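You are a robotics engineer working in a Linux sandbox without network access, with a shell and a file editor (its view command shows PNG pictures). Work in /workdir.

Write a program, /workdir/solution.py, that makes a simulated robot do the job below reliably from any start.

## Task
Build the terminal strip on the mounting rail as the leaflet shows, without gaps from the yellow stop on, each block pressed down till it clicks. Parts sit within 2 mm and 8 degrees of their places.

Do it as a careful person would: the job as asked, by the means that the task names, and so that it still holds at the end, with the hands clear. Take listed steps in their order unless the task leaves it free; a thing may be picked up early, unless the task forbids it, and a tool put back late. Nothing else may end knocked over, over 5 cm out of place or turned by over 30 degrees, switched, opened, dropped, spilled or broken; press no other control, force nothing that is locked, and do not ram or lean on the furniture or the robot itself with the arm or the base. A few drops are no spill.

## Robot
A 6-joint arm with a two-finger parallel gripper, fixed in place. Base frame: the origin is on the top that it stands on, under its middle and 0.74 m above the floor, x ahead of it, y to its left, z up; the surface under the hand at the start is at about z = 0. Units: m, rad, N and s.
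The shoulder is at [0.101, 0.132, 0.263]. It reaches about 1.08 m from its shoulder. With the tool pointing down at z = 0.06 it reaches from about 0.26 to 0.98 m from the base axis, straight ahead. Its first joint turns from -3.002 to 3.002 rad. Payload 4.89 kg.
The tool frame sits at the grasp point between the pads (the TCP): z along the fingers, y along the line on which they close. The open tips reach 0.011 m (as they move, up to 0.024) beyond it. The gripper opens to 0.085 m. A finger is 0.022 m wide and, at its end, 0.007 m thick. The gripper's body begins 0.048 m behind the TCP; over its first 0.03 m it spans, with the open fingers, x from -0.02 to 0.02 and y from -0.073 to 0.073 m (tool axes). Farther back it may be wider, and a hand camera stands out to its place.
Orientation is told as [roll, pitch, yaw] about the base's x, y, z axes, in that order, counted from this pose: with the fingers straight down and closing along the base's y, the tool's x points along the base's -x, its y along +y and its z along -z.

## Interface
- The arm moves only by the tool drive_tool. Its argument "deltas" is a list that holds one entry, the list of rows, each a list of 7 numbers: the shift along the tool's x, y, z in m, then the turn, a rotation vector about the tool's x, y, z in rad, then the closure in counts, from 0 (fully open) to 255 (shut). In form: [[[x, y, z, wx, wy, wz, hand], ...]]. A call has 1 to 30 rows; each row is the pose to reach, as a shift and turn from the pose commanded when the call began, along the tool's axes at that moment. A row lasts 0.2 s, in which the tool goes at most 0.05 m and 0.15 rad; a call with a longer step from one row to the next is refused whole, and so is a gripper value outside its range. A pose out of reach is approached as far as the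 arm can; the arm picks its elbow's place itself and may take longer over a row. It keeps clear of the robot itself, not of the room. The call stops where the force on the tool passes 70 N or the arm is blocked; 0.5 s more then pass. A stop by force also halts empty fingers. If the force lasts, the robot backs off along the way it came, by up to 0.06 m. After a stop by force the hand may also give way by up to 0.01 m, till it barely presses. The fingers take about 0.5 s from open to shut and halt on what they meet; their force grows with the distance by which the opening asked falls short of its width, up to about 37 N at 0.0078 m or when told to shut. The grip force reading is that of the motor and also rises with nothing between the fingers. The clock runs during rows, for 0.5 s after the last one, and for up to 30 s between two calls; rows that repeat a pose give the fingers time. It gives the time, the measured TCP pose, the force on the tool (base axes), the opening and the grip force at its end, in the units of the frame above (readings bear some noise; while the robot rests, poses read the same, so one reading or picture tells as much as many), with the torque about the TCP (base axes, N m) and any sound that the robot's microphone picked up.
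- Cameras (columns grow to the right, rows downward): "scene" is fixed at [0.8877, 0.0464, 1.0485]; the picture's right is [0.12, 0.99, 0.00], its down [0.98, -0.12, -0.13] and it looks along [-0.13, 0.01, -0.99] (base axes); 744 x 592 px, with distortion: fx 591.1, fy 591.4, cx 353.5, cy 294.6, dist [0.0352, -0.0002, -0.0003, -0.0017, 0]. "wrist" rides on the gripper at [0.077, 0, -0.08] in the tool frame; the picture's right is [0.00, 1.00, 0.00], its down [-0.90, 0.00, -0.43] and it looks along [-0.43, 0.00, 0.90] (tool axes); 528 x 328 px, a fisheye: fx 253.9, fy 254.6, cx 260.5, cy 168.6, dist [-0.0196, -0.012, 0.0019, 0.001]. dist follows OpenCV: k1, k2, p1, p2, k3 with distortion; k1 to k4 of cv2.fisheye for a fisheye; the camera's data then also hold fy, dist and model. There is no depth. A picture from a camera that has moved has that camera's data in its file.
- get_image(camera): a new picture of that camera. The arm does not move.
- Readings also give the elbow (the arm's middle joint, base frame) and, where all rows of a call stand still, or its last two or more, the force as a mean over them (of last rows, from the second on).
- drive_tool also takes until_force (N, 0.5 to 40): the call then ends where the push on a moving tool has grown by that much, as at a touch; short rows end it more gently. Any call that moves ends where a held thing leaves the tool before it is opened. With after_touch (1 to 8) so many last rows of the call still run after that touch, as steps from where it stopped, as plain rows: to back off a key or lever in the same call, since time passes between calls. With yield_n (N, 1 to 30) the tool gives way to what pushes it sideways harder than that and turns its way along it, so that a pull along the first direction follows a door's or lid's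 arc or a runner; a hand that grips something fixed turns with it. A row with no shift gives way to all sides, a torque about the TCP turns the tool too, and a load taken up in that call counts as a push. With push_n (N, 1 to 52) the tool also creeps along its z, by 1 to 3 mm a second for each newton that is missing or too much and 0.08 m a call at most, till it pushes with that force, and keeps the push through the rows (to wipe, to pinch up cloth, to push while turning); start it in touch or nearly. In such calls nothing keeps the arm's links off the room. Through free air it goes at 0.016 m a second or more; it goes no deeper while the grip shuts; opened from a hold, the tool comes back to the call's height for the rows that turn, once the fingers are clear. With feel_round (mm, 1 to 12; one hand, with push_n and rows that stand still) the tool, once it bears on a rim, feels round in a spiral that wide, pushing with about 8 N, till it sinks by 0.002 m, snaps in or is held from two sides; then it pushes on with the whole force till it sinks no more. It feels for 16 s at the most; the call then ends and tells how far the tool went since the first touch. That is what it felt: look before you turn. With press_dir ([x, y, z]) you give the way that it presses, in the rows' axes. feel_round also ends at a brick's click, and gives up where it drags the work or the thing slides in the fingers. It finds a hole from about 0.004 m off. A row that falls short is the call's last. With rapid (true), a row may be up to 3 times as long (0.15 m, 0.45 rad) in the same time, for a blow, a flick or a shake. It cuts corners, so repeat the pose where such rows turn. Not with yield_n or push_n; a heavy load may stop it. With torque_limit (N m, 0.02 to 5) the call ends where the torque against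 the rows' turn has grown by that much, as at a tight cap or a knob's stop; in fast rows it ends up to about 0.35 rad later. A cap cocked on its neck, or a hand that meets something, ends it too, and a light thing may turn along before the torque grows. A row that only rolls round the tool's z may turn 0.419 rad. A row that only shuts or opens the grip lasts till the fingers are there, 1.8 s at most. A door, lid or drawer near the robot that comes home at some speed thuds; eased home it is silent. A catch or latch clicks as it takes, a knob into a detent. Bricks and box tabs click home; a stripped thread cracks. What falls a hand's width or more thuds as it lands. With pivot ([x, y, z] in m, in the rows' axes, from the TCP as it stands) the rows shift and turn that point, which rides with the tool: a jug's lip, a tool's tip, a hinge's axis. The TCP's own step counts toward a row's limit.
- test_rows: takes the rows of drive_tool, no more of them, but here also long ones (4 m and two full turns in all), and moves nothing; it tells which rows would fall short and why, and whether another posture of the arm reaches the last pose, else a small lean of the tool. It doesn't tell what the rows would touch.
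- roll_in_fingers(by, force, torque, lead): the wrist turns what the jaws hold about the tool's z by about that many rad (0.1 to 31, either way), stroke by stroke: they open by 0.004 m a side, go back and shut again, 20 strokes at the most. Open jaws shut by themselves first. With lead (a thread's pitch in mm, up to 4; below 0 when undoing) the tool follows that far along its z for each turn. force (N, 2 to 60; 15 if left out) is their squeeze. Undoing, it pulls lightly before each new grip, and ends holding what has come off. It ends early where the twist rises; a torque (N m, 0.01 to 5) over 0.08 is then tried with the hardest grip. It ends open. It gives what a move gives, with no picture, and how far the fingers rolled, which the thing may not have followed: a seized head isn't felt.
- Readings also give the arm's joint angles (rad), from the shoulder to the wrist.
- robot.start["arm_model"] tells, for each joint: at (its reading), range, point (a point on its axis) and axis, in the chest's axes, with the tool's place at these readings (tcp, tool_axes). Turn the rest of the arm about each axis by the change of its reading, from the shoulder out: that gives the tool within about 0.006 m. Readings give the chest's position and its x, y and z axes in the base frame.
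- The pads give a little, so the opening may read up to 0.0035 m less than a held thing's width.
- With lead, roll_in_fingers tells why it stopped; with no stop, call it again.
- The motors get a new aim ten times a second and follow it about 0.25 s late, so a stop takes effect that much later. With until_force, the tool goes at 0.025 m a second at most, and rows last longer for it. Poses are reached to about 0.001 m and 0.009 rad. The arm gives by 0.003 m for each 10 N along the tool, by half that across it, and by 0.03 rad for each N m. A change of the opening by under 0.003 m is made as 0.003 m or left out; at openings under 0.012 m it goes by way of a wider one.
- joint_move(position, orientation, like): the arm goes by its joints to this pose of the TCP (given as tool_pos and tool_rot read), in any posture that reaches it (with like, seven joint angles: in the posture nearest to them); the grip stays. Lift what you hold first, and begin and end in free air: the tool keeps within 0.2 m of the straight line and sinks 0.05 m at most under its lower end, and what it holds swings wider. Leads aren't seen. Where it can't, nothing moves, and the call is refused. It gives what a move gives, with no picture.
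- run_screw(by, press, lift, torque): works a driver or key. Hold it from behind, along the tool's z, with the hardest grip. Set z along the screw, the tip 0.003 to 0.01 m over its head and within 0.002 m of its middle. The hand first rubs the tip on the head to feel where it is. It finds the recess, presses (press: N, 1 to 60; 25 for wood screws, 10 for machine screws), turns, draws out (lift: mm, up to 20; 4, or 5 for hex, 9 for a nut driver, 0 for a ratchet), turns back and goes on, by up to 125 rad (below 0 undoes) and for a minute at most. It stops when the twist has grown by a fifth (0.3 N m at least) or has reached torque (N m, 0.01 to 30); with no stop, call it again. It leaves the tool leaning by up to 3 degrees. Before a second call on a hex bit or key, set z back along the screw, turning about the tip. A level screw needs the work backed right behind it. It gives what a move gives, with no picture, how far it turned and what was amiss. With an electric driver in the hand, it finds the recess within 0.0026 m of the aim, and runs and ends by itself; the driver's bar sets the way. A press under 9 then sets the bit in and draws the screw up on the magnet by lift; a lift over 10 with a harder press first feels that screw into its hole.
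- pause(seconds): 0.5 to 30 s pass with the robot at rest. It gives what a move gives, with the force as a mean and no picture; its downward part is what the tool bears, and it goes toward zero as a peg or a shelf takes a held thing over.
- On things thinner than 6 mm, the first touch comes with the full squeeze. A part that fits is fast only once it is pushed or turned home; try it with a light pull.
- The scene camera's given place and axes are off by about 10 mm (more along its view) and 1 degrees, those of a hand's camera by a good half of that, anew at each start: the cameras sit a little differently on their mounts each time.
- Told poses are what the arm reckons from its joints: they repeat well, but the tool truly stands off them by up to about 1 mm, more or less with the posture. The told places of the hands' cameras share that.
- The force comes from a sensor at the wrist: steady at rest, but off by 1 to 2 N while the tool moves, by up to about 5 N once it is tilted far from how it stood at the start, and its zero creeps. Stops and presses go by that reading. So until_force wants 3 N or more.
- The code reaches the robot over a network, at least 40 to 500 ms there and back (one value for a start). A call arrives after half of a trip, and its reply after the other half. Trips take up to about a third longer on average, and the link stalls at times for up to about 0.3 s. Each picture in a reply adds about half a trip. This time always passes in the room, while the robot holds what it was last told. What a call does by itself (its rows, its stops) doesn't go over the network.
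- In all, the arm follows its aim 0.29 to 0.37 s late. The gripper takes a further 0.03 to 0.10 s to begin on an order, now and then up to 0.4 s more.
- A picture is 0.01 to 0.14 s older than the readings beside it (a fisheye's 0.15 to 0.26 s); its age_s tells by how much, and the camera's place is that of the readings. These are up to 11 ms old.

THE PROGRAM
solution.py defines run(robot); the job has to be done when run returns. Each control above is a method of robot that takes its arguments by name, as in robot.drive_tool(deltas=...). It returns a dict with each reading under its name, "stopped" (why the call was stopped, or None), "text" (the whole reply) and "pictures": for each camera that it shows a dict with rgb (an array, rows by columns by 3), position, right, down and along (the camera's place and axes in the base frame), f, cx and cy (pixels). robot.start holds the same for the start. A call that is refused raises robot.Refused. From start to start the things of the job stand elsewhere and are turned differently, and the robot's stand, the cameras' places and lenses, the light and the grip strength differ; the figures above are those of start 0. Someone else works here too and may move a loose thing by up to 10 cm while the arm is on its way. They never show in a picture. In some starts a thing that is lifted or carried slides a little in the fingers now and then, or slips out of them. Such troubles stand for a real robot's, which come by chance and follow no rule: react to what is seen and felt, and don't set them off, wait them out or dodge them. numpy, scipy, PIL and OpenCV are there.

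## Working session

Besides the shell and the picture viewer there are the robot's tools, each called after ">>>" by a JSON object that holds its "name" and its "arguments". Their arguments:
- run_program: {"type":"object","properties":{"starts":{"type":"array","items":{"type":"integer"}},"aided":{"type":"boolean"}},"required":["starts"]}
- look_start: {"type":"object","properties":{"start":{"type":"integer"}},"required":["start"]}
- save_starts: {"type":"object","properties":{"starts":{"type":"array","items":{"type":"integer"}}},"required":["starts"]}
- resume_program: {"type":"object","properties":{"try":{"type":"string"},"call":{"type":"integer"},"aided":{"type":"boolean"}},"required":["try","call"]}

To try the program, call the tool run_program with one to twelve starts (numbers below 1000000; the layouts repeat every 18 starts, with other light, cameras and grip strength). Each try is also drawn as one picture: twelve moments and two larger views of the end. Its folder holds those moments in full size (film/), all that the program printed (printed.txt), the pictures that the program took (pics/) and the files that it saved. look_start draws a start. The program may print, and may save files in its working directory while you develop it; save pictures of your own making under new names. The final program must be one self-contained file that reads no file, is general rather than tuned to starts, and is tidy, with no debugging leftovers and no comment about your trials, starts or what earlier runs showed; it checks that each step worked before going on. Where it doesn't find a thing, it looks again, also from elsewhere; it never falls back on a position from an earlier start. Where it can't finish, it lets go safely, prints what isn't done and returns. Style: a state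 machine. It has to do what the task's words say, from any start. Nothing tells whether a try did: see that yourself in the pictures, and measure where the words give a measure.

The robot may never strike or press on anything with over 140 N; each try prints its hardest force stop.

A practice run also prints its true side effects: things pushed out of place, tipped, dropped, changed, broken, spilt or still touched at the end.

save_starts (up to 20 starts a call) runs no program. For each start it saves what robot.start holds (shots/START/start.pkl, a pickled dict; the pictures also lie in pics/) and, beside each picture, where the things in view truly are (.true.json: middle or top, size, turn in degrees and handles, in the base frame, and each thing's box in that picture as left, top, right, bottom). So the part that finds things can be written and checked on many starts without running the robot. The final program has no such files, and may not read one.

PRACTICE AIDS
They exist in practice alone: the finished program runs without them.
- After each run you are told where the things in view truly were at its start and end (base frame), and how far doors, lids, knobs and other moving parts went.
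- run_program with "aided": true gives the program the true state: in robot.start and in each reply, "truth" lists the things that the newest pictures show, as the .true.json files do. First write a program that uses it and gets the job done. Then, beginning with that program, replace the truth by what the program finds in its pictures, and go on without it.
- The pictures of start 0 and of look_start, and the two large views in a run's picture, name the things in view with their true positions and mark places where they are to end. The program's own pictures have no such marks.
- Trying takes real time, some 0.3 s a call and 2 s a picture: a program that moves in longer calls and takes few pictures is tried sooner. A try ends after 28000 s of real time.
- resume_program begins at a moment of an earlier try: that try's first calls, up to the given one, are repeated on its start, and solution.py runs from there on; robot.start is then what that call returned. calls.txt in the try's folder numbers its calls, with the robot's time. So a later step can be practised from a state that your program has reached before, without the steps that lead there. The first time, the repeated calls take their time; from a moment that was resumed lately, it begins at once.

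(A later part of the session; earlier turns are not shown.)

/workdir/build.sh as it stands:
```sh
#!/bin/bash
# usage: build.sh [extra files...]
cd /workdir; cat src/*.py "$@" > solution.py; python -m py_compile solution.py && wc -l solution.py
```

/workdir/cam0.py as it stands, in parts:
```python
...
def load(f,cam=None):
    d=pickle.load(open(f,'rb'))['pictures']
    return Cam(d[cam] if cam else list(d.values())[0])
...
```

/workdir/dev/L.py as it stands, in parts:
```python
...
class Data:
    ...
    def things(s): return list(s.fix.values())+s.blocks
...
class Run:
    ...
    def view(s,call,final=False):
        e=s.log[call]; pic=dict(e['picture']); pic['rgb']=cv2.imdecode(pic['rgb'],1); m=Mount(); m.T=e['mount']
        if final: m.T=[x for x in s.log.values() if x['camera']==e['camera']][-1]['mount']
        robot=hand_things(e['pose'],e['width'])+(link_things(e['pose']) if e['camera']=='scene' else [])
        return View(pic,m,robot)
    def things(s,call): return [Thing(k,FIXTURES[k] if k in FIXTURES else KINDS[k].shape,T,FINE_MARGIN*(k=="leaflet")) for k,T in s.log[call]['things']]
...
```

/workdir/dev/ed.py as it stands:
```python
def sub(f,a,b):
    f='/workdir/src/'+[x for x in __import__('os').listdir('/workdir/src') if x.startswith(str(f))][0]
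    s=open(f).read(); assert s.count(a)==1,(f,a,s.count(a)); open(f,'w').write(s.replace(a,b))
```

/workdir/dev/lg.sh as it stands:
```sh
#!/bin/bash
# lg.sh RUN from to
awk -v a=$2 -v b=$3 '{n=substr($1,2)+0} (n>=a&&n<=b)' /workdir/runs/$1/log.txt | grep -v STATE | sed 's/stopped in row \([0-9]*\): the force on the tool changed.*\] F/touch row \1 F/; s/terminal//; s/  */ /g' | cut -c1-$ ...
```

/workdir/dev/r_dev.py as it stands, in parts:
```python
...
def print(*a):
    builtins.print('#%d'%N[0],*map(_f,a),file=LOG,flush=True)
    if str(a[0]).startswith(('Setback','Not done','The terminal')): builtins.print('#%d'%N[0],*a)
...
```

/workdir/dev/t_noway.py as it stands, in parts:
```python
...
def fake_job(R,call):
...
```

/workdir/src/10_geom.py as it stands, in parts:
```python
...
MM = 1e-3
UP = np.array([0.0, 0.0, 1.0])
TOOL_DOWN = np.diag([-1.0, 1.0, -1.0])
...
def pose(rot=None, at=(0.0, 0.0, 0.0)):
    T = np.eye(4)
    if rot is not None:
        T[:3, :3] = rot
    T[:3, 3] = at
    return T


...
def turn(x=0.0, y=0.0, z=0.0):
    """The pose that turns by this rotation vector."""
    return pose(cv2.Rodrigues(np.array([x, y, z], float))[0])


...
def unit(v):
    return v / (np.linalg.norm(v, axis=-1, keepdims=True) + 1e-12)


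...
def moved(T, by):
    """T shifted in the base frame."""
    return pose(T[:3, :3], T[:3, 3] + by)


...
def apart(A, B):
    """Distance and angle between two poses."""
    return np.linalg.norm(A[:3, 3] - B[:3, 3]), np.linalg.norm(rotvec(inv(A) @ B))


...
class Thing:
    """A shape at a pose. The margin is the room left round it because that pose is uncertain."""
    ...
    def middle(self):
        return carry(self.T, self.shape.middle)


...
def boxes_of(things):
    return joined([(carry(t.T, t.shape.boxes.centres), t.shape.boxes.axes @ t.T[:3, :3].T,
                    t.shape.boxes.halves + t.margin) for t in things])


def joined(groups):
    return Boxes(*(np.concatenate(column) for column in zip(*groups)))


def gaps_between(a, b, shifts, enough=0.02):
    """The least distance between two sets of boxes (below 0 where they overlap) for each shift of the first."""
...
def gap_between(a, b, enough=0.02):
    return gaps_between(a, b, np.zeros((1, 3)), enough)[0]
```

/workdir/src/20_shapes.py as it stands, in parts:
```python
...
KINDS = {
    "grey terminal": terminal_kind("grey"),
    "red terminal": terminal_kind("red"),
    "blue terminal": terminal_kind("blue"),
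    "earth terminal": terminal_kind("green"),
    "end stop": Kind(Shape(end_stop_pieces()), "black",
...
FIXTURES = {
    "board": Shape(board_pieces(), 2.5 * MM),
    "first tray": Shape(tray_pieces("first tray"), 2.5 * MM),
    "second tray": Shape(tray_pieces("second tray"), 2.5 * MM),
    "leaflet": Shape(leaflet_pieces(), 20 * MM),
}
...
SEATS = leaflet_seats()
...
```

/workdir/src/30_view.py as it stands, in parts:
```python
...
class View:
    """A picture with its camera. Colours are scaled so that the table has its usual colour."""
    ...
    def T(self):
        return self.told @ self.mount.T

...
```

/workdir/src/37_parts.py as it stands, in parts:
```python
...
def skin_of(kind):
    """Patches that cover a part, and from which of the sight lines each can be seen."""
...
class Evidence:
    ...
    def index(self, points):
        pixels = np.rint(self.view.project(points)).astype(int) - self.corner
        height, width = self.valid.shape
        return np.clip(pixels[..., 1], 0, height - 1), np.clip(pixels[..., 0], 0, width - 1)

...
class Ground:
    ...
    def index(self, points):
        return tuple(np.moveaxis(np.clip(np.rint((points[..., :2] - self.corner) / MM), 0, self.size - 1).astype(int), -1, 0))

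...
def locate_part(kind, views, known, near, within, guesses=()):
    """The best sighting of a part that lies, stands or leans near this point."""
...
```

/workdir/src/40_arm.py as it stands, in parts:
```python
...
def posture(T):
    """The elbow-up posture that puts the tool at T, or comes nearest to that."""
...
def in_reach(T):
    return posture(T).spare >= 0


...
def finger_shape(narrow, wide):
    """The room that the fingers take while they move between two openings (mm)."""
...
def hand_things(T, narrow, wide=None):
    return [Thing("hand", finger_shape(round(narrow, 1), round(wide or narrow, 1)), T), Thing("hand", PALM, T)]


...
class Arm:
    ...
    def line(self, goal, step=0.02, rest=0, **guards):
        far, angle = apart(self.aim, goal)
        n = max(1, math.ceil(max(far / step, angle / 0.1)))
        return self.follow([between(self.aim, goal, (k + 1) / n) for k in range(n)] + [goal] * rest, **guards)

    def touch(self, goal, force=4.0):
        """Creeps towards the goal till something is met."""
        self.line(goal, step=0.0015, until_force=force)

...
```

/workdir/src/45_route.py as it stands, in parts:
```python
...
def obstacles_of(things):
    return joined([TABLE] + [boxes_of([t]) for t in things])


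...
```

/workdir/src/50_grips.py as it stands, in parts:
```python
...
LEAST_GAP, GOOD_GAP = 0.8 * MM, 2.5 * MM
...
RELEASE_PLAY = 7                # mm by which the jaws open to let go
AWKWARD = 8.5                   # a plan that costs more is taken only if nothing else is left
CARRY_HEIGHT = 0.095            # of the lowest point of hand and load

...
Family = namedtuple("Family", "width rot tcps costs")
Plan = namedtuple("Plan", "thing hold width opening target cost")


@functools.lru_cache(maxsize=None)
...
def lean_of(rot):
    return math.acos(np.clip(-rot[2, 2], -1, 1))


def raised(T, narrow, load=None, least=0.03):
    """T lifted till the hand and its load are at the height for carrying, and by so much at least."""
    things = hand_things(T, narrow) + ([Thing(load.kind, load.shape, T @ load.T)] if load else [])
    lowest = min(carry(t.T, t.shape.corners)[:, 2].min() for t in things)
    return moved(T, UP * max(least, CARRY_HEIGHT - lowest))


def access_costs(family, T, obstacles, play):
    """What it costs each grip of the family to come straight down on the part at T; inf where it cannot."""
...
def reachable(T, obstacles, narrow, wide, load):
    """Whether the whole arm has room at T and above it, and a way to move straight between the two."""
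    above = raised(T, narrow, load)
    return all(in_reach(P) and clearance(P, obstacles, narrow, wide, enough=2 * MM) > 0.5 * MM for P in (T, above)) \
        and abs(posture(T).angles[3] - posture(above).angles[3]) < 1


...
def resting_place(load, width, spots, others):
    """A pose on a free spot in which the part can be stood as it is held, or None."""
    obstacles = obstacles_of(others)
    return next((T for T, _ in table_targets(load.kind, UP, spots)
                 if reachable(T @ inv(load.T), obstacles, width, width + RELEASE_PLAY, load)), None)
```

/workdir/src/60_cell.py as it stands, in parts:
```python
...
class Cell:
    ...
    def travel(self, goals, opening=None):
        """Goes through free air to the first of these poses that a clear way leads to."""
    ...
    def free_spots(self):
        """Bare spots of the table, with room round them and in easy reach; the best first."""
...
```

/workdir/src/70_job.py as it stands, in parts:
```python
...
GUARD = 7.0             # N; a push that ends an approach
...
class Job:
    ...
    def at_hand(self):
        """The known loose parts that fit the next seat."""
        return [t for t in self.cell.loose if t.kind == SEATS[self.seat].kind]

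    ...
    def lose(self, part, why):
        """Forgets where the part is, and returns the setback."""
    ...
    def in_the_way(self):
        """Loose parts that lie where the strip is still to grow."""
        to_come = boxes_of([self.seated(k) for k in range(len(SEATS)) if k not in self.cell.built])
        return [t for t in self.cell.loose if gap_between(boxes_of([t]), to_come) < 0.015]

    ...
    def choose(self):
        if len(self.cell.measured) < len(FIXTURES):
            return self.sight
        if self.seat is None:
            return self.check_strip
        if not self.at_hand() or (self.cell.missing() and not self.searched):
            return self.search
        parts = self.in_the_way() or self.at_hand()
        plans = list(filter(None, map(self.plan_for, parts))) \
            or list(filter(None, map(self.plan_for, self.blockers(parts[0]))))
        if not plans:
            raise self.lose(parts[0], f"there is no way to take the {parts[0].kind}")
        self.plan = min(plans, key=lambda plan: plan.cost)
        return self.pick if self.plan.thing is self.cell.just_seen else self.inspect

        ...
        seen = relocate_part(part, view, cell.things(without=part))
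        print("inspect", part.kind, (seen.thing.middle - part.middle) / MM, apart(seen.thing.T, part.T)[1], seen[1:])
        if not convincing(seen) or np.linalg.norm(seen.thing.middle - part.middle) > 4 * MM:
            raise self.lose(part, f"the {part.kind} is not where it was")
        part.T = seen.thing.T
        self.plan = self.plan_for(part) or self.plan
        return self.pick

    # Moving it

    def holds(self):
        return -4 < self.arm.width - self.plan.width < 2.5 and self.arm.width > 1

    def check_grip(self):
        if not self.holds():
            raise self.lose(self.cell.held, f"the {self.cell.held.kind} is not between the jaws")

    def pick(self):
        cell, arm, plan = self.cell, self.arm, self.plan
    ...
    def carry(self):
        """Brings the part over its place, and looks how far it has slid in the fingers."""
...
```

View /workdir/v/a.png

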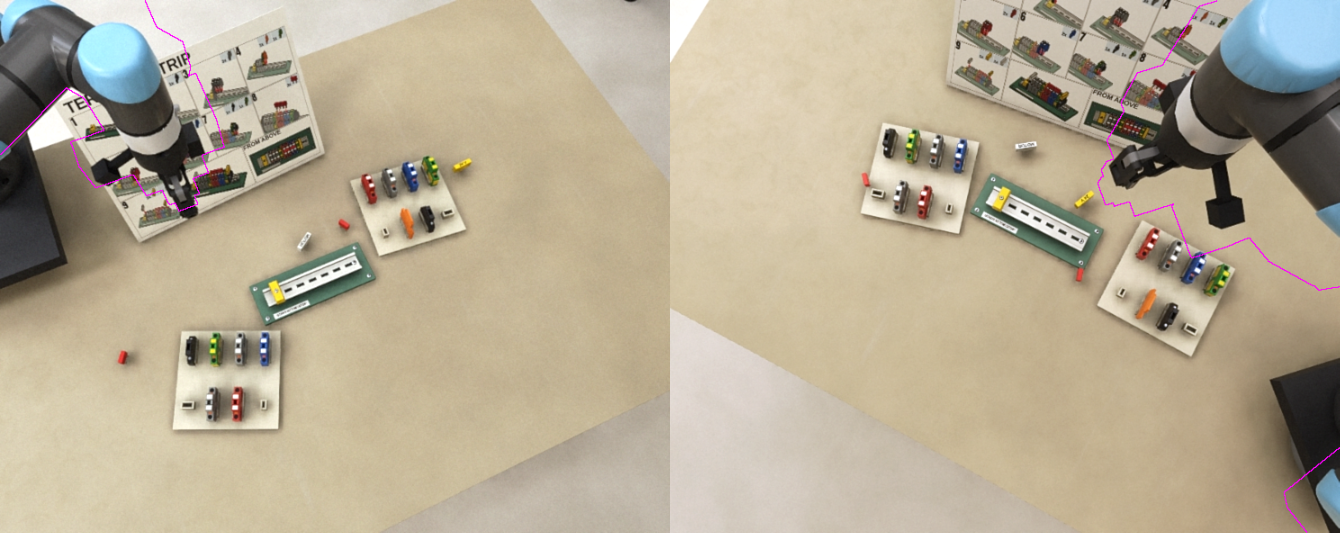

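```bash
cd /workdir; cat >> src/50_grips.py <<'EOF'
def plan_drag(thing, spot, others):
    """How to bear on a part with shut jaws and draw it into the open, towards the spot if possible; or None."""
    obstacles = obstacles_of(others)
    skin = thing.middle + skin_of(thing.kind).points @ thing.T[:3, :3].T
    top = skin[skin[:, 2] > skin[:, 2].max() - MM].mean(0)
    lengths = np.arange(0, LONGEST_DRAG + MM, 5 * MM)
    ways = []
    for angle in np.radians(np.arange(0, 360, 15)):
        way = turn(z=angle)[:3, 0]
        gaps = gaps_between(boxes_of([thing]), obstacles, np.outer(lengths, way), MM)
        free = np.minimum.accumulate(gaps) > min(0, gaps[0]) - 3 * MM
        ways.append((lengths[free][-1] + 0.01 * way @ unit(spot - top) + 3 * gaps[free].min(), lengths[free][-1] * way))
    corners = finger_shape(SHUT, SHUT).corners
    for lean, (_, way) in itertools.product((0, 0.35, 0.7), sorted(ways, key=lambda w: -w[0])[:4]):
        for yaw, share in itertools.product(np.radians(np.arange(0, 360, 15)), (0.3, -0.3)):
            rot = (turn(z=yaw) @ turn(y=math.copysign(lean, share)))[:3, :3] @ TOOL_DOWN
            ends = corners @ rot.T
            tip = ends[ends[:, 2] < ends[:, 2].min() + MM].mean(0)
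            tool = pose(rot, top - tip + (lean == 0) * share * 0.02 * unit(way))
            if np.linalg.norm(way) > 0.012 and all(
                    reachable(moved(tool, k * way), obstacles, SHUT, SHUT, None) for k in np.linspace(0, 1, 6)):
                return Drag(thing, tool, way)
    return None


EOF
python - <<'EOF'
import sys; sys.path.insert(0,'dev')
from ed import sub
s=open('src/50_grips.py').read().replace(', None)\n\n\ndef plan_drag',', None)\n\n\ndef plan_drag').replace('load)), None)\ndef plan_drag','load)), None)\n\n\ndef plan_drag')
open('src/50_grips.py','w').write(s)
sub(50,'''CARRY_HEIGHT = 0.095 ''','''SHUT = 1                        # mm; the opening for bearing on a part with both fingertips
LONGEST_DRAG = 0.05
CARRY_HEIGHT = 0.095 ''')
sub(50,'''Plan = namedtuple("Plan", "thing hold width opening target cost")
''','''Plan = namedtuple("Plan", "thing hold width opening target cost")
Drag = namedtuple("Drag", "thing tool way")
''')
sub(70,'''        if not plans:
            raise self.lose(parts[0], f"there is no way to take the {parts[0].kind}")
        self.plan = min(plans, key=lambda plan: plan.cost)
''','''        if not plans:
            return self.drag
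        self.plan = min(plans, key=lambda plan: plan.cost)
''')
sub(70,'''    # Moving it

''','''    def drag(self):
        """Draws a part that the jaws cannot get round into the open, by bearing lightly on it."""
        cell, arm, part = self.cell, self.arm, (self.in_the_way() or self.at_hand())[0]
        if part is not cell.just_seen:
            raise self.lose(part, f"the {part.kind} is hard to get at")
        plan = plan_drag(part, cell.free_spots()[0], cell.things(without=part))
        if plan is None:
            raise self.lose(part, f"there is no way to take the {part.kind}")
        print("drag", plan.way, lean_of(plan.tool[:3, :3]))
        cell.travel([raised(plan.tool, SHUT)], SHUT)
        if arm.line(moved(plan.tool, 5 * MM * UP), step=0.005, until_force=GUARD):
            arm.touch(moved(plan.tool, -4 * MM * UP))
            arm.line(moved(arm.aim, -2 * MM * UP))
            print("bear", arm.force - arm.idle_force, arm.pose[:3, 3] - plan.tool[:3, 3])
            arm.line(moved(arm.aim, plan.way), step=0.004, until_force=2 * GUARD)
            print("dragged", arm.force - arm.idle_force, arm.pose[:3, 3] - plan.tool[:3, 3])
            part.T = moved(part.T, arm.pose[:3, 3] - plan.tool[:3, 3])
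        raise self.lose(part, f"the {part.kind} had to be drawn into the open")

    # Moving it

''')
EOF
sed -n '/^def resting_place/,/^def plan_drag/p' src/50_grips.py | tail -5
cat > dev/r_resume.py <<'EOF'

class TestJob(Job):
    def __init__(self, robot):
        super().__init__(robot)
        log={e['call']:e for e in pickle.load(open(f'/workdir/runs/{RUN}/views.pkl','rb'))}
        c=self.cell; e=log[max(k for k in log if k<=CALL)]
        th=[Thing(k,FIXTURES[k] if k in FIXTURES else KINDS[k].shape,T,FINE_MARGIN*(k=='leaflet')) for k,T in e['things']]
        c.fixtures={t.kind:t for t in th if t.kind in FIXTURES}; B=c.fixtures['board'].T; c.measured=set(FIXTURES)
        for t in th:
            if t.kind in FIXTURES: continue
            k=[i for i,s in enumerate(SEATS) if s.kind==t.kind and apart(B@s.T,t.T)[0]<1e-4]
            if k: c.built[k[0]]=t
            else: c.loose.append(t)
        c.mounts['wrist'].T=e['mount']
        sc=[x for x in log.values() if x['camera']=='scene']; c.mounts['scene'].T=sc[-1]['mount']
        pic=dict(sc[-1]['picture']); pic['rgb']=cv2.imdecode(pic['rgb'],1); c.overview=View(pic,c.mounts['scene'])
        self.lost_at=LOST and np.array(LOST)
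    def sight(self): return self.choose
EOF
echo "RUN='022_start6'; CALL=472; LOST=[0.785,-0.326,0.012]" > dev/r_args.py
cat > dev/t.py <<'EOF'
from t_noway import *
R=Run('022_start6'); j=fake_job(R,472); c=j.cell
part=locate_part('jumper',[R.view(470),R.view(472)],c.things(),np.array([0.785,-0.326,0.012]),0.02).thing
t0=time.time(); p=plan_drag(part,c.free_spots()[0],c.things()); print(p and (p.way*1e3,(p.tool[:3,3]-part.middle)*1e3,lean_of(p.tool[:3,:3])),time.time()-t0)
EOF
python dev/t.py; ./build.sh dev/r_dev.py dev/r_args.py dev/r_resume.py
```

```text
    return next((T for T, _ in table_targets(load.kind, UP, spots)
                 if reachable(T @ inv(load.T), obstacles, width, width + RELEASE_PLAY, load)), None)


def plan_drag(thing, spot, others):
(array([-43.3, -25. ,   0. ]), array([-1.62,  2.62, 27.84]), 0.0) 0.0983586311340332
2129 solution.py
```

>>> {"name": "resume_program", "arguments": {"try": "022_start6", "call": 472, "aided": true}}

```text
start 6: the program ran to its end; ended at 1613 s after 253 calls; force stops 0; side effects: none; picture: runs/023_start6/film.png
truly, at the start (base frame, m): jumper bridge middle [0.544, -0.271, 0.014], turned -47.0 degrees; white group marker middle [0.417, -0.107, 0.015], turned 155.0 degrees; jumper bridge middle [0.651, -0.309, 0.014], turned -34.0 degrees; yellow group marker middle [0.78, -0.15, 0.015], turned -60.0 degrees; end stop middle [0.601, 0.114, 0.03], turned -61.0 degrees; grey terminal middle [0.643, 0.037, 0.033], turned -61.0 degrees; grey terminal middle [0.538, 0.029, 0.033], turned -61.0 degrees; grey terminal middle [0.87, -0.289, 0.033], turned -54.0 degrees; earth terminal middle [0.622, 0.075, 0.033], turned -61.0 degrees; partition plate middle [0.793, -0.345,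 0.037], turned -54.0 degrees; red terminal middle [0.559, -0.009, 0.033], turned -61.0 degrees; red terminal middle [0.844, -0.253, 0.033], turned -54.0 degrees; blue terminal middle [0.665, -0.002, 0.033], turned -61.0 degrees; blue terminal middle [0.896, -0.324, 0.033], turned -54.0 degrees; earth terminal middle [0.922, -0.36, 0.033], turned -54.0 degrees; end stop middle [0.819, -0.381, 0.03], turned -54.0 degrees
truly, at the end (base frame, m): jumper bridge middle [0.775, -0.333, 0.012], turned 153.0 degrees; white group marker middle [0.417, -0.107, 0.015], turned 155.0 degrees; jumper bridge middle [0.673, -0.192, 0.072], turned 135.0 degrees; yellow group marker middle [0.78, -0.15, 0.015], turned -60.0 degrees; end stop middle [0.624, -0.143, 0.044], turned -45.0 degrees; grey terminal middle [0.632, -0.15, 0.046], turned -45.0 degrees; grey terminal middle [0.64, -0.159, 0.046], turned -45.0 degrees; grey terminal middle [0.649, -0.168, 0.046], turned -45.0 degrees; earth terminal middle [0.657, -0.176, 0.046], turned -44.0 degrees; partition plate middle [0.663, -0.182, 0.051], turned -45.0 degrees; red terminal middle [0.669, -0.188, 0.046], turned -45.0 degrees; red terminal middle [0.678, -0.197, 0.046], turned -45.0 degrees; blue terminal middle [0.695, -0.214, 0.046], turned -45.0 degrees; blue terminal middle [0.686, -0.205, 0.046], turned -45.0 degrees; earth terminal middle [0.704, -0.222, 0.046], turned -45.0 degrees; end stop middle [0.712, -0.23, 0.044], turned -45.0 degrees
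#11 Setback: the jumper had to be drawn into the open
#23 Setback: the jumper had to be drawn into the open
#35 Setback: the jumper had to be drawn into the open
#47 Setback: the jumper had to be drawn into the open
#59 Setback: the jumper had to be drawn into the open
#71 Setback: the jumper had to be drawn into the open
#83 Setback: the jumper had to be drawn into the open
#95 Setback: the jumper had to be drawn into the open
#107 Setback: the jumper had to be drawn into the open
#119 Setback: the jumper had to be drawn into the open
#131 Setback: the jumper had to be drawn into the open
#143 Setback: the jumper had to be drawn into the open
#155 Setback: the jumper had to be drawn into the open
#167 Setback: the jumper had to be drawn into the open
#179 Setback: the jumper had to be drawn into the open
#191 Setback: the jumper had to be drawn into the open
#203 Setback: the jumper had to be drawn into the open
#215 Setback: the jumper had to be drawn into the open
#227 Setback: the jumper had to be drawn into the open
#239 Setback: the jumper had to be drawn into the open
#251 Setback: the jumper had to be drawn into the open
#253 Not done. Still to be fitted: jumper, white marker, yellow marker.
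```

```bash
cd /workdir; dev/lg.sh 023_start6 5 48 | grep -v "plug\|hint\|glimpse\|Setback"; grep TRUTH runs/023_start6/log.txt | grep jumper | head
```

```text
#6 examined jumper [ 0.785 -0.326 0.012] [-0. 1. 0.001] 0.000565 0.752 0.776
#6 drag [-0.043 -0.025 0. ] 0
#9 reply 970 ["touch row 6 F [-0.1, 0.3, 0.9] w 0
#10 bear [-0.95 0.46 4.7 ] [ 0. 0.001 -0. ]
#11 dragged [ 0.35 -0.24 0.1 ] [-0.043 -0.024 -0.002]
#18 examined jumper [ 0.785 -0.326 0.012] [-0. 1. -0.001] 0.000558 0.724 0.757
#18 drag [-0.043 -0.025 0. ] 0
#21 reply 1e+03 ["touch row 6 F [-0.7, 0.0, 0.6] w 0
#22 bear [-1.46 0.84 4.72] [-0. 0. 0.]
#23 dragged [0.24 0.24 0.22] [-0.043 -0.025 -0.001]
#30 examined jumper [ 0.785 -0.326 0.012] [-0. 1. -0.003] 0.000542 0.725 0.739
#30 drag [-0.043 -0.025 0. ] 0
#33 reply 1.03e+03 ["touch row 7 F [-0.7, 0.8, 0.8] w 0
#34 bear [-1.25 0.61 4.85] [-0. -0. -0.]
#35 dragged [ 0.55 -0.29 0.15] [-0.043 -0.025 -0.002]
#42 examined jumper [ 0.784 -0.328 0.012] [ 0.002 1. -0.001] 0.000535 0.738 0.741
#42 drag [-0.043 -0.025 0. ] 0
#45 reply 1.06e+03 ["touch row 6 F [-0.9, 0.4, 1.0] w 0
#46 bear [-1.16 0.74 4.9 ] [ 0.001 -0. -0. ]
#47 dragged [ 0.14 -0.36 0.1 ] [-0.043 -0.025 -0.002]
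#182    TRUTH jumper bridge [0.78, -0.331, 0.012] 157 90
```

```bash
cd /workdir; python - <<'EOF'
import sys; sys.path.insert(0,'dev')
from ed import sub
s=open('src/50_grips.py').read()
s=s[:s.index('def plan_drag')]+'''def plan_shove(thing, spot, others):
    """How to push a part a long way with shut jaws, towards the spot if possible; or None."""
    own, obstacles = boxes_of([thing]), obstacles_of(others)
    ways = np.array([turn(z=angle)[:3, 0] for angle in np.radians(np.arange(0, 360, 15))])
    steps = np.arange(-35, 21) * SHOVE_STEP

    def runs(boxes, against, least):
        """For each way and step: for how many steps from there on the boxes keep this gap."""
        gaps = gaps_between(boxes, against, (ways[:, None] * steps[:, None]).reshape(-1, 3), 3 * MM)
        free = gaps.reshape(len(ways), -1) > least
        return np.stack([free[:, k:].cumprod(1).sum(1) for k in range(len(steps))], 1)

    part_runs = runs(own, obstacles, min(0, gap_between(own, obstacles)) - 3 * MM)[:, 35]
    top = carry(thing.T, thing.shape.corners)[:, 2].max()
    options = []
    for lean, yaw, roll, height in itertools.product((0, 0.35, 0.7), range(0, 360, 30), (0, 45, 90, 135, 180, 270),
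                                                     (thing.middle[2], top - 2.5 * MM)):
        rot = (turn(z=math.radians(yaw)) @ turn(y=lean) @ pose(TOOL_DOWN) @ turn(z=math.radians(roll)))[:3, :3]
        ends = finger_shape(SHUT, SHUT).corners @ rot.T
        tool = pose(rot, (*thing.middle[:2], height) - ends[ends[:, 2] < ends[:, 2].min() + MM].mean(0))
        if in_reach(tool):
            hand = boxes_of(hand_things(tool, SHUT))
            firsts = runs(hand, own, GOOD_GAP)[:, 0] - 1
            lengths = np.minimum(runs(hand, obstacles, LEAST_GAP)[range(len(ways)), firsts] - 1, part_runs) * SHOVE_STEP
            options += [(length + 0.008 * way @ unit(spot - thing.middle) - 0.01 * lean - 0.5 * height,
                         moved(tool, steps[first] * way), length * way)
                        for way, first, length in zip(ways, firsts, lengths) if first >= 0 and length > 8 * MM]
    all_round = joined([own, obstacles])
    for _, tool, way in sorted(options, key=lambda option: -option[0]):
        if all(reachable(moved(tool, rise * UP), all_round, SHUT, SHUT, None) for rise in (0, 0.01, 0.025)) \\
                and reachable(moved(tool, way), obstacles, SHUT, SHUT, None):
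            return Shove(tool, way)
    return None


'''
open('src/50_grips.py','w').write(s)
sub(50,'''SHUT = 1                        # mm; the opening for bearing on a part with both fingertips
LONGEST_DRAG = 0.05
''','''SHUT = 1                        # mm; the opening for pushing a part
SHOVE_STEP = 2 * MM
''')
sub(50,'Drag = namedtuple("Drag", "thing tool way")','Shove = namedtuple("Shove", "tool way")')
sub(70,'return self.drag','return self.shove')
s=open('src/70_job.py').read()
a=s.index('    def drag(self)'); b=s.index('    # Moving it')
s=s[:a]+'''    def shove(self):
        """Pushes a part that the jaws cannot get round into the open."""
        cell, arm, part = self.cell, self.arm, (self.in_the_way() or self.at_hand())[0]
        if part is not cell.just_seen:
            raise self.lose(part, f"the {part.kind} is hard to get at")
        plan = plan_shove(part, cell.free_spots()[0], cell.things(without=part))
        if plan is None:
            raise self.lose(part, f"there is no way to take the {part.kind}")
        print("shove", plan.way, lean_of(plan.tool[:3, :3]))
        cell.travel([raised(plan.tool, SHUT)], SHUT)
        if arm.line(plan.tool, step=0.005, until_force=GUARD):
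            arm.line(moved(plan.tool, plan.way), step=0.003, until_force=GUARD)
            print("shoved", arm.force - arm.idle_force, arm.pose[:3, 3] - plan.tool[:3, 3])
            part.T = moved(part.T, arm.pose[:3, 3] - plan.tool[:3, 3])
            arm.line(moved(arm.aim, -2 * MM * unit(plan.way)))
        raise self.lose(part, f"the {part.kind} had to be pushed into the open")

'''+s[b:]
open('src/70_job.py','w').write(s)
EOF
sed -i 's/plan_drag/plan_shove/' dev/t.py; python dev/t.py; ./build.sh dev/r_dev.py dev/r_args.py dev/r_resume.py
```

```text
(array([-36.37, -21.  ,   0.  ]), array([27.71, 16.  , 24.26]), 0.0) 2.1395082473754883
2137 solution.py
```

>>> {"name": "resume_program", "arguments": {"try": "022_start6", "call": 472, "aided": true}}

```text
start 6: the program ran to its end; ended at 1168 s after 101 calls; force stops 0; side effects: none; picture: runs/024_start6/film.png
truly, at the start (base frame, m): jumper bridge middle [0.544, -0.271, 0.014], turned -47.0 degrees; white group marker middle [0.417, -0.107, 0.015], turned 155.0 degrees; jumper bridge middle [0.651, -0.309, 0.014], turned -34.0 degrees; yellow group marker middle [0.78, -0.15, 0.015], turned -60.0 degrees; end stop middle [0.601, 0.114, 0.03], turned -61.0 degrees; grey terminal middle [0.643, 0.037, 0.033], turned -61.0 degrees; grey terminal middle [0.538, 0.029, 0.033], turned -61.0 degrees; grey terminal middle [0.87, -0.289, 0.033], turned -54.0 degrees; earth terminal middle [0.622, 0.075, 0.033], turned -61.0 degrees; partition plate middle [0.793, -0.345, 0.037], turned -54.0 degrees; red terminal middle [0.559, -0.009, 0.033], turned -61.0 degrees; red terminal middle [0.844, -0.253, 0.033], turned -54.0 degrees; blue terminal middle [0.665, -0.002, 0.033],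 turned -61.0 degrees; blue terminal middle [0.896, -0.324, 0.033], turned -54.0 degrees; earth terminal middle [0.922, -0.36, 0.033], turned -54.0 degrees; end stop middle [0.819, -0.381, 0.03], turned -54.0 degrees
truly, at the end (base frame, m): jumper bridge middle [0.69, -0.209, 0.072], turned -45.0 degrees; white group marker middle [0.623, -0.143, 0.067], turned 135.0 degrees; jumper bridge middle [0.673, -0.192, 0.072], turned 135.0 degrees; yellow group marker middle [0.711, -0.23, 0.067], turned 135.0 degrees; end stop middle [0.624, -0.143, 0.044], turned -45.0 degrees; grey terminal middle [0.632, -0.15, 0.046], turned -45.0 degrees; grey terminal middle [0.64, -0.159, 0.046], turned -45.0 degrees; grey terminal middle [0.649, -0.168, 0.046], turned -45.0 degrees; earth terminal middle [0.657, -0.176, 0.046], turned -44.0 degrees; partition plate middle [0.663, -0.182, 0.051], turned -45.0 degrees; red terminal middle [0.669, -0.188, 0.046], turned -45.0 degrees; red terminal middle [0.678, -0.197, 0.046], turned -45.0 degrees; blue terminal middle [0.695, -0.214, 0.046], turned -45.0 degrees; blue terminal middle [0.686, -0.205, 0.046], turned -45.0 degrees; earth terminal middle [0.704, -0.222, 0.046], turned -45.0 degrees; end stop middle [0.712, -0.23, 0.044], turned -45.0 degrees
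#10 Setback: the jumper had to be pushed into the open
#23 Setback: the move was stopped: stopped in row 13: the held thing left the tool; the commanded pose is now the measured one
#101 The terminal strip is built.
```

```bash
cd /workdir; for d in runs/022* runs/024*; do awk -v d=$d '/ plan /{p=$0} /gripped/{n++; g=$0; split(p,a," plan "); w=a[2]; sub(/^[a-z ]*/,"",w); sub(/ .*/,"",w); c[w]++} /DROPPED/{p="forced"} /left the tool/&&/reply/{print d, $1, substr(p,1,100), "|", g} END{s=""; for(k in c) s=s" "k":"c[k]; print "   ",d,n,s}' $d/log.txt; done; dev/lg.sh 022_start7 210 262 | grep -v "hint\|glimpse"
```

```text
    runs/022_start10  
    runs/022_start6 24  11.8:1 7.8:4 28.4:12 28:3 34:2 38:1 52:1
runs/022_start7 #102 #98 plan grey terminal 28.4 [ 7.1   0.   59.62] 0.00292 0.00173 1.64 [ 0.503 -0.41   0.022] 1 | #101 gripped 28.1 [-0.04  0.11  1.  ]
runs/022_start7 #224 #218 plan partition plate 34 [ 0.1   0.   61.13] 0.000756 0.00173 2.06 [ 0.548 -0.41   0.022] 1 | #221 gripped 33.9 [-0.13  0.04  0.69]
runs/022_start7 #238 #232 plan partition plate 34 [ 0.1   0.   63.13] 0.00159 0.00173 2.23 [ 0.548 -0.41   0.022] 1 | #235 gripped 33.9 [0.08 0.34 1.31]
runs/022_start7 #348 #343 plan blue terminal 28.4 [ 7.1   0.   59.62] 0.00248 0.00173 1.64 [ 0.593 -0.41   0.022] 1 | #346 gripped 28.1 [ 0.24 -0.01  0.89]
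    runs/022_start7 27  7.8:2 28.4:14 9:2 28:3 34:4 38:2
    runs/022_start8 28  7.8:2 11.8:4 21.8:1 28.4:13 9:3 28:3 34:1 38:1
runs/024_start6 #23 #17 plan jumper 28 [-0.05 22.35 14.  ] 0.000936 0 19.2 [ 0.452 -0.382  0.004] 2.22e-16 | #20 gripped 27.9 [ 0.13 -0.04  0.75]
    runs/024_start6 5  7.8:1 21.8:1 9:2 28:1
#210 DROPPED partition plate [ 0.548 -0.409 0.155]
#210 Setback: the partition plate is not between the jaws
#214 TRUTH partition plate [0.548, -0.41, 0.052] 0 0
#218 examined partition plate [ 0.549 -0.41 0.051] [-0.001 -0.001 1. ] 0.000723 0.958 0.798
#218 plan partition plate 34 [ 0.1 0. 61.13] 0.000756 0.00173 2.06 [ 0.548 -0.41 0.022] 1
#221 gripped 33.9 [-0.13 0.04 0.69]
#224 reply 485 ['stopped in row 28: the held thing left the tool; the commanded pose is now the measured one'] F [0.4, 0.0, 0.2] w 0
#224 Setback: the move was stopped: stopped in row 28: the held thing left the tool; the commanded pose is now the measured one
#228 TRUTH partition plate [0.552, -0.23, 0.029] 179 0
#232 examined partition plate [ 0.552 -0.23 0.029] [ 0.001 -0.001 1. ] 0.000908 0.969 0.525
#232 plan partition plate 34 [ 0.1 0. 63.13] 0.00159 0.00173 2.23 [ 0.548 -0.41 0.022] 1
#235 gripped 33.9 [0.08 0.34 1.31]
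#238 reply 515 ['heard: thud', 'stopped in row 10: the held thing left the tool; the commanded pose is now the measured one'] F [0.6, 0.0, 0.5] w 0
#238 Setback: the move was stopped: stopped in row 10: the held thing left the tool; the commanded pose is now the measured one
#242 TRUTH partition plate [0.551, -0.278, 0.029] -133 0
#246 examined partition plate [ 0.551 -0.278 0.029] [-0.001 -0.001 1. ] 0.000992 0.968 0.703
#246 plan partition plate 34 [ 0.1 0. 61.13] 0.00131 0.00173 2.06 [ 0.548 -0.41 0.022] 1
#249 gripped 33.9 [0.22 0.22 0.91]
#253 INHAND partition plate [0. 0.1 0.1] tilt 0 0
#253 held partition plate [-0. 0.001 -0.084] 0.825 0.964 0.536
#257 reply 553 ["touch row 11 F [0.2, -0.1, 0.8] w 0.0339
#257 sunk [-0.12 -0.22 0.96] [-0.163 0.089 0.513] False
#258 push -0.00349 [-0.52 1.18 9.06] [ 0.737 -0.011 0.613] False
#259 push -0.00599 [-2.02 2.38 14.06] [ 0.937 -0.311 0.513] False
#260 reply 556 ['heard: snap'] F [-3.1, 4.7, 18.0] w 0.0339
#260 push -0.00849 [-3.42 4.58 18.16] [ 0.337 -0.011 -0.687] True
```

```bash
cd /workdir; python - <<'EOF'
import sys; sys.path.insert(0,'dev')
from ed import sub
sub(50,'''                total = cost + taking + 1.5 * access_costs(family, target, obstacles, RELEASE_PLAY)
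''','''                start, end = (posture(T @ pose(family.rot)).angles for T in (thing.T, target))
                total = cost + taking + 1.5 * access_costs(family, target, obstacles, RELEASE_PLAY)
                total += 0.03 * np.abs(end - start).sum()
''')
EOF
./build.sh dev/r_dev.py dev/r_drop.py
```

```text
2146 solution.py
```

>>> {"name": "run_program", "arguments": {"starts": [10,11,14,15,5], "aided": true}}

```text
start 10: the program ran to its end; ended at 1127 s after 536 calls; force stops 0; side effects: none; picture: runs/025_start10/film.png
truly, at the start (base frame, m): jumper bridge middle [0.18, -0.407, 0.014], turned 57.0 degrees; white group marker middle [0.567, -0.332, 0.015], turned 124.0 degrees; jumper bridge middle [0.653, -0.329, 0.014], turned -61.0 degrees; yellow group marker middle [0.928, -0.307, 0.015], turned -86.0 degrees; end stop middle [0.297, -0.446, 0.03], turned -24.0 degrees; grey terminal middle [0.378, -0.481, 0.033], turned -24.0 degrees; grey terminal middle [0.299, -0.551, 0.033], turned -24.0 degrees; grey terminal middle [0.774, -0.285, 0.033], turned -6.0 degrees; earth terminal middle [0.338, -0.464, 0.033], turned -24.0 degrees; partition plate middle [0.764, -0.381, 0.037], turned -6.0 degrees; red terminal middle [0.34, -0.569, 0.033], turned -24.0 degrees; red terminal middle [0.73, -0.281, 0.033], turned -6.0 degrees; blue terminal middle [0.418, -0.499, 0.033], turned -24.0 degrees; blue terminal middle [0.817, -0.29, 0.033], turned -6.0 degrees; earth terminal middle [0.861, -0.294, 0.033], turned -6.0 degrees; end stop middle [0.807, -0.385, 0.03], turned -6.0 degrees
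truly, at the end (base frame, m): jumper bridge middle [0.586, -0.41, 0.072], turned 1.0 degrees; white group marker middle [0.492, -0.41, 0.067], turned 0.0 degrees; jumper bridge middle [0.562, -0.41, 0.072], turned -180.0 degrees; yellow group marker middle [0.616, -0.41, 0.067], turned -180.0 degrees; end stop middle [0.492, -0.41, 0.044], turned 0.0 degrees; grey terminal middle [0.527, -0.41, 0.046], turned -180.0 degrees; grey terminal middle [0.503, -0.41, 0.046], turned 0.0 degrees; grey terminal middle [0.515, -0.41, 0.046], turned 0.0 degrees; earth terminal middle [0.54, -0.41, 0.046], turned 0.0 degrees; partition plate middle [0.548, -0.41, 0.051], turned 0.0 degrees; red terminal middle [0.556, -0.41, 0.046], turned 0.0 degrees; red terminal middle [0.568, -0.41, 0.046], turned 0.0 degrees; blue terminal middle [0.58, -0.41, 0.046], turned 0.0 degrees; blue terminal middle [0.593, -0.41, 0.046], turned 0.0 degrees; earth terminal middle [0.605, -0.41, 0.046], turned 0.0 degrees; end stop middle [0.616, -0.41, 0.044], turned 0.0 degrees
#71 Setback: the grey terminal is not between the jaws
#108 Setback: the grey terminal is not between the jaws
#137 Setback: the grey terminal is not where it was
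#158 Setback: the grey terminal is not where it was
#186 Setback: the grey terminal is not between the jaws
#320 Setback: the blue terminal is not between the jaws
#395 Setback: the jumper is not between the jaws
#476 Setback: the white marker is not between the jaws
#536 The terminal strip is built.

start 11: the program ran to its end; ended at 1372 s after 633 calls; force stops 0; side effects: none; picture: runs/025_start11/film.png
truly, at the start (base frame, m): jumper bridge middle [0.484, 0.419, 0.014], turned 50.0 degrees; white group marker middle [0.771, 0.663, 0.015], turned -65.0 degrees; jumper bridge middle [0.256, 0.274, 0.014], turned 22.0 degrees; yellow group marker middle [0.599, 0.275, 0.015], turned 81.0 degrees; end stop middle [0.688, 0.64, 0.03], turned -127.0 degrees; grey terminal middle [0.636, 0.57, 0.033], turned -127.0 degrees; grey terminal middle [0.585, 0.663, 0.033], turned -127.0 degrees; grey terminal middle [0.497, 0.083, 0.033], turned -157.0 degrees; earth terminal middle [0.662, 0.605, 0.033], turned -127.0 degrees; partition plate middle [0.46, 0.171, 0.037], turned -157.0 degrees; red terminal middle [0.559, 0.627, 0.033], turned -127.0 degrees; red terminal middle [0.537, 0.1, 0.033], turned -157.0 degrees; blue terminal middle [0.609, 0.535, 0.033], turned -127.0 degrees; blue terminal middle [0.456, 0.066, 0.033], turned -157.0 degrees; earth terminal middle [0.416, 0.048, 0.033], turned -157.0 degrees; end stop middle [0.419, 0.154, 0.03], turned -157.0 degrees
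truly, at the end (base frame, m): jumper bridge middle [0.533, 0.335, 0.072], turned 45.0 degrees; white group marker middle [0.6, 0.402, 0.067], turned -135.0 degrees; jumper bridge middle [0.55, 0.353, 0.072], turned 45.0 degrees; yellow group marker middle [0.511, 0.314, 0.067], turned 45.0 degrees; end stop middle [0.6, 0.402, 0.044], turned -135.0 degrees; grey terminal middle [0.592, 0.394, 0.046], turned -135.0 degrees; grey terminal middle [0.574, 0.377, 0.046], turned 45.0 degrees; grey terminal middle [0.583, 0.385, 0.046], turned -135.0 degrees; earth terminal middle [0.52, 0.322, 0.046], turned 45.0 degrees; partition plate middle [0.56, 0.362, 0.051], turned -135.0 degrees; red terminal middle [0.546, 0.348, 0.046], turned 45.0 degrees; red terminal middle [0.554, 0.356, 0.046], turned -135.0 degrees; blue terminal middle [0.537, 0.339, 0.046], turned -135.0 degrees; blue terminal middle [0.528, 0.331, 0.046], turned -135.0 degrees; earth terminal middle [0.566, 0.368, 0.046], turned -135.0 degrees; end stop middle [0.512, 0.314, 0.044], turned -135.0 degrees
#90 Setback: the grey terminal is not between the jaws
#176 Setback: the earth terminal is not between the jaws
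#233 Setback: the red terminal is not between the jaws
#270 Setback: the red terminal is not between the jaws
#315 Setback: the red terminal is not between the jaws
#395 Setback: the blue terminal is not between the jaws
#465 Setback: the earth terminal is not where it was
#585 Setback: the white marker is not between the jaws
#633 The terminal strip is built.

start 14: the program ran to its end; ended at 1002 s after 480 calls; force stops 1, the hardest at 70 N; side effects: none; picture: runs/025_start14/film.png
truly, at the start (base frame, m): jumper bridge middle [0.634, 0.38, 0.022], turned 12.0 degrees; white group marker middle [0.428, 0.381, 0.015], turned -29.0 degrees; jumper bridge middle [0.448, 0.342, 0.014], turned -25.0 degrees; yellow group marker middle [0.452, 0.288, 0.015], turned 105.0 degrees; end stop middle [0.91, 0.481, 0.03], turned -140.0 degrees; grey terminal middle [0.842, 0.424, 0.033], turned -140.0 degrees; grey terminal middle [0.814, 0.526, 0.033], turned -140.0 degrees; grey terminal middle [0.419, 0.171, 0.033], turned -123.0 degrees; earth terminal middle [0.876, 0.452, 0.033], turned -140.0 degrees; partition plate middle [0.338, 0.222, 0.037], turned -123.0 degrees; red terminal middle [0.78, 0.497, 0.033], turned -140.0 degrees; red terminal middle [0.443, 0.208, 0.033], turned -123.0 degrees; blue terminal middle [0.809, 0.396, 0.033], turned -140.0 degrees; blue terminal middle [0.396, 0.134, 0.033], turned -123.0 degrees; earth terminal middle [0.372, 0.096, 0.033], turned -123.0 degrees; end stop middle [0.315, 0.185, 0.03], turned -123.0 degrees
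truly, at the end (base frame, m): jumper bridge middle [0.389, 0.615, 0.014], turned 45.0 degrees; white group marker middle [0.428, 0.381, 0.015], turned -29.0 degrees; jumper bridge middle [0.448, 0.342, 0.014], turned -25.0 degrees; yellow group marker middle [0.452, 0.288, 0.015], turned 105.0 degrees; end stop middle [0.91, 0.481, 0.03], turned -140.0 degrees; grey terminal middle [0.583, 0.385, 0.046], turned 45.0 degrees; grey terminal middle [0.574, 0.377, 0.046], turned -135.0 degrees; grey terminal middle [0.592, 0.394, 0.046], turned -135.0 degrees; earth terminal middle [0.876, 0.452, 0.033], turned -140.0 degrees; partition plate middle [0.286, 0.463, 0.002], turned -160.0 degrees; red terminal middle [0.78, 0.497, 0.033], turned -140.0 degrees; red terminal middle [0.443, 0.208, 0.033], turned -123.0 degrees; blue terminal middle [0.809, 0.396, 0.033], turned -140.0 degrees; blue terminal middle [0.396, 0.134, 0.033], turned -123.0 degrees; earth terminal middle [0.566, 0.368, 0.046], turned 45.0 degrees; end stop middle [0.6, 0.402, 0.044], turned -135.0 degrees
#84 Setback: the grey terminal is not between the jaws
#121 Setback: the grey terminal is not between the jaws
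#176 Setback: the earth terminal is not between the jaws
#211 Setback: the partition plate is not between the jaws
#225 Setback: the move was stopped: stopped in row 14: the held thing left the tool; the commanded pose is now the measured one
#320 Setback: the partition plate is not between the jaws
#345 Setback: the partition plate is not between the jaws
#384 Setback: the partition plate is not between the jaws
#451 Setback: the partition plate is not between the jaws
#478 Setback: the partition plate is not between the jaws
#480 Not done. Still to be fitted: partition plate, red terminal, red terminal, blue terminal, blue terminal, earth terminal, end stop, jumper, jumper, white marker, yellow marker.

start 15: the program ran to its end; ended at 1030 s after 548 calls; force stops 0; side effects: none; picture: runs/025_start15/film.png
truly, at the start (base frame, m): jumper bridge middle [0.468, 0.484, 0.014], turned -35.0 degrees; white group marker middle [0.766, 0.721, 0.015], turned 112.0 degrees; jumper bridge middle [0.47, 0.378, 0.022], turned 42.0 degrees; yellow group marker middle [0.382, 0.459, 0.015], turned -72.0 degrees; end stop middle [0.658, 0.633, 0.03], turned -148.0 degrees; grey terminal middle [0.583, 0.586, 0.033], turned -148.0 degrees; grey terminal middle [0.569, 0.69, 0.033], turned -148.0 degrees; grey terminal middle [0.443, 0.169, 0.033], turned -129.0 degrees; earth terminal middle [0.62, 0.609, 0.033], turned -148.0 degrees; partition plate middle [0.369, 0.229, 0.037], turned -129.0 degrees; red terminal middle [0.532, 0.667, 0.033], turned -148.0 degrees; red terminal middle [0.471, 0.203, 0.033], turned -129.0 degrees; blue terminal middle [0.546, 0.562, 0.033], turned -148.0 degrees; blue terminal middle [0.416, 0.135, 0.033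], turned -129.0 degrees; earth terminal middle [0.388, 0.1, 0.033], turned -129.0 degrees; end stop middle [0.341, 0.195, 0.03], turned -129.0 degrees
truly, at the end (base frame, m): jumper bridge middle [0.497, 0.371, 0.072], turned -135.0 degrees; white group marker middle [0.564, 0.438, 0.067], turned 45.0 degrees; jumper bridge middle [0.515, 0.388, 0.072], turned 45.0 degrees; yellow group marker middle [0.476, 0.35, 0.067], turned -135.0 degrees; end stop middle [0.564, 0.437, 0.044], turned -135.0 degrees; grey terminal middle [0.556, 0.429, 0.046], turned -135.0 degrees; grey terminal middle [0.548, 0.421, 0.046], turned -135.0 degrees; grey terminal middle [0.539, 0.412, 0.046], turned -135.0 degrees; earth terminal middle [0.53, 0.403, 0.046], turned -135.0 degrees; partition plate middle [0.525, 0.398, 0.051], turned 45.0 degrees; red terminal middle [0.51, 0.383, 0.046], turned -135.0 degrees; red terminal middle [0.519, 0.392, 0.046], turned -135.0 degrees; blue terminal middle [0.502, 0.375, 0.046], turned -135.0 degrees; blue terminal middle [0.493, 0.366, 0.046], turned -135.0 degrees; earth terminal middle [0.484, 0.357, 0.046], turned 45.0 degrees; end stop middle [0.476, 0.349, 0.044], turned -135.0 degrees
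#100 Setback: the grey terminal is not between the jaws
#176 Setback: the earth terminal is not between the jaws
#213 Setback: the partition plate is not between the jaws
#268 Setback: the red terminal is not between the jaws
#342 Setback: the earth terminal is not between the jaws
#444 Setback: the jumper is not between the jaws
#468 Setback: the jumper is not where it was
#548 The terminal strip is built.

start 5: the program ran to its end; ended at 1103 s after 528 calls; force stops 0; side effects: none; picture: runs/025_start5/film.png
truly, at the start (base frame, m): jumper bridge middle [0.276, -0.812, 0.014], turned -118.0 degrees; white group marker middle [0.29, -0.574, 0.015], turned -137.0 degrees; jumper bridge middle [0.337, -0.451, 0.014], turned -163.0 degrees; yellow group marker middle [0.422, -0.337, 0.015], turned -55.0 degrees; end stop middle [0.463, -0.868, 0.03], turned 95.0 degrees; grey terminal middle [0.456, -0.781, 0.033], turned 95.0 degrees; grey terminal middle [0.555, -0.816, 0.033], turned 95.0 degrees; grey terminal middle [0.34, -0.306, 0.033], turned 124.0 degrees; earth terminal middle [0.459, -0.825, 0.033], turned 95.0 degrees; partition plate middle [0.419, -0.252, 0.037], turned 124.0 degrees; red terminal middle [0.551, -0.772, 0.033], turned 95.0 degrees; red terminal middle [0.365, -0.343, 0.033], turned 124.0 degrees; blue terminal middle [0.452, -0.737, 0.033], turned 95.0 degrees; blue terminal middle [0.315, -0.27, 0.033], turned 124.0 degrees; earth terminal middle [0.29, -0.234, 0.033], turned 124.0 degrees; end stop middle [0.394, -0.216, 0.03], turned 124.0 degrees
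truly, at the end (base frame, m): jumper bridge middle [0.41, -0.538, 0.072], turned -90.0 degrees; white group marker middle [0.41, -0.608, 0.067], turned -90.0 degrees; jumper bridge middle [0.41, -0.514, 0.072], turned 90.0 degrees; yellow group marker middle [0.41, -0.484, 0.067], turned -90.0 degrees; end stop middle [0.41, -0.484, 0.044], turned -89.0 degrees; grey terminal middle [0.41, -0.573, 0.046], turned 90.0 degrees; grey terminal middle [0.41, -0.585, 0.046], turned 90.0 degrees; grey terminal middle [0.41, -0.597, 0.046], turned 90.0 degrees; earth terminal middle [0.41, -0.495, 0.046], turned 90.0 degrees; partition plate middle [0.41, -0.552, 0.051], turned 90.0 degrees; red terminal middle [0.41, -0.532, 0.046], turned 90.0 degrees; red terminal middle [0.41, -0.544, 0.046], turned 90.0 degrees; blue terminal middle [0.41, -0.519, 0.046], turned 90.0 degrees; blue terminal middle [0.41, -0.507, 0.046], turned 90.0 degrees; earth terminal middle [0.41, -0.56, 0.046], turned -90.0 degrees; end stop middle [0.41, -0.608, 0.044], turned 90.0 degrees
#50 Setback: the end stop is not between the jaws
#87 Setback: the grey terminal is not between the jaws
#229 Setback: the partition plate is not between the jaws
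#285 Setback: the red terminal is not between the jaws
#340 Setback: the blue terminal is not between the jaws
#395 Setback: the end stop is not between the jaws
#528 The terminal strip is built.
```

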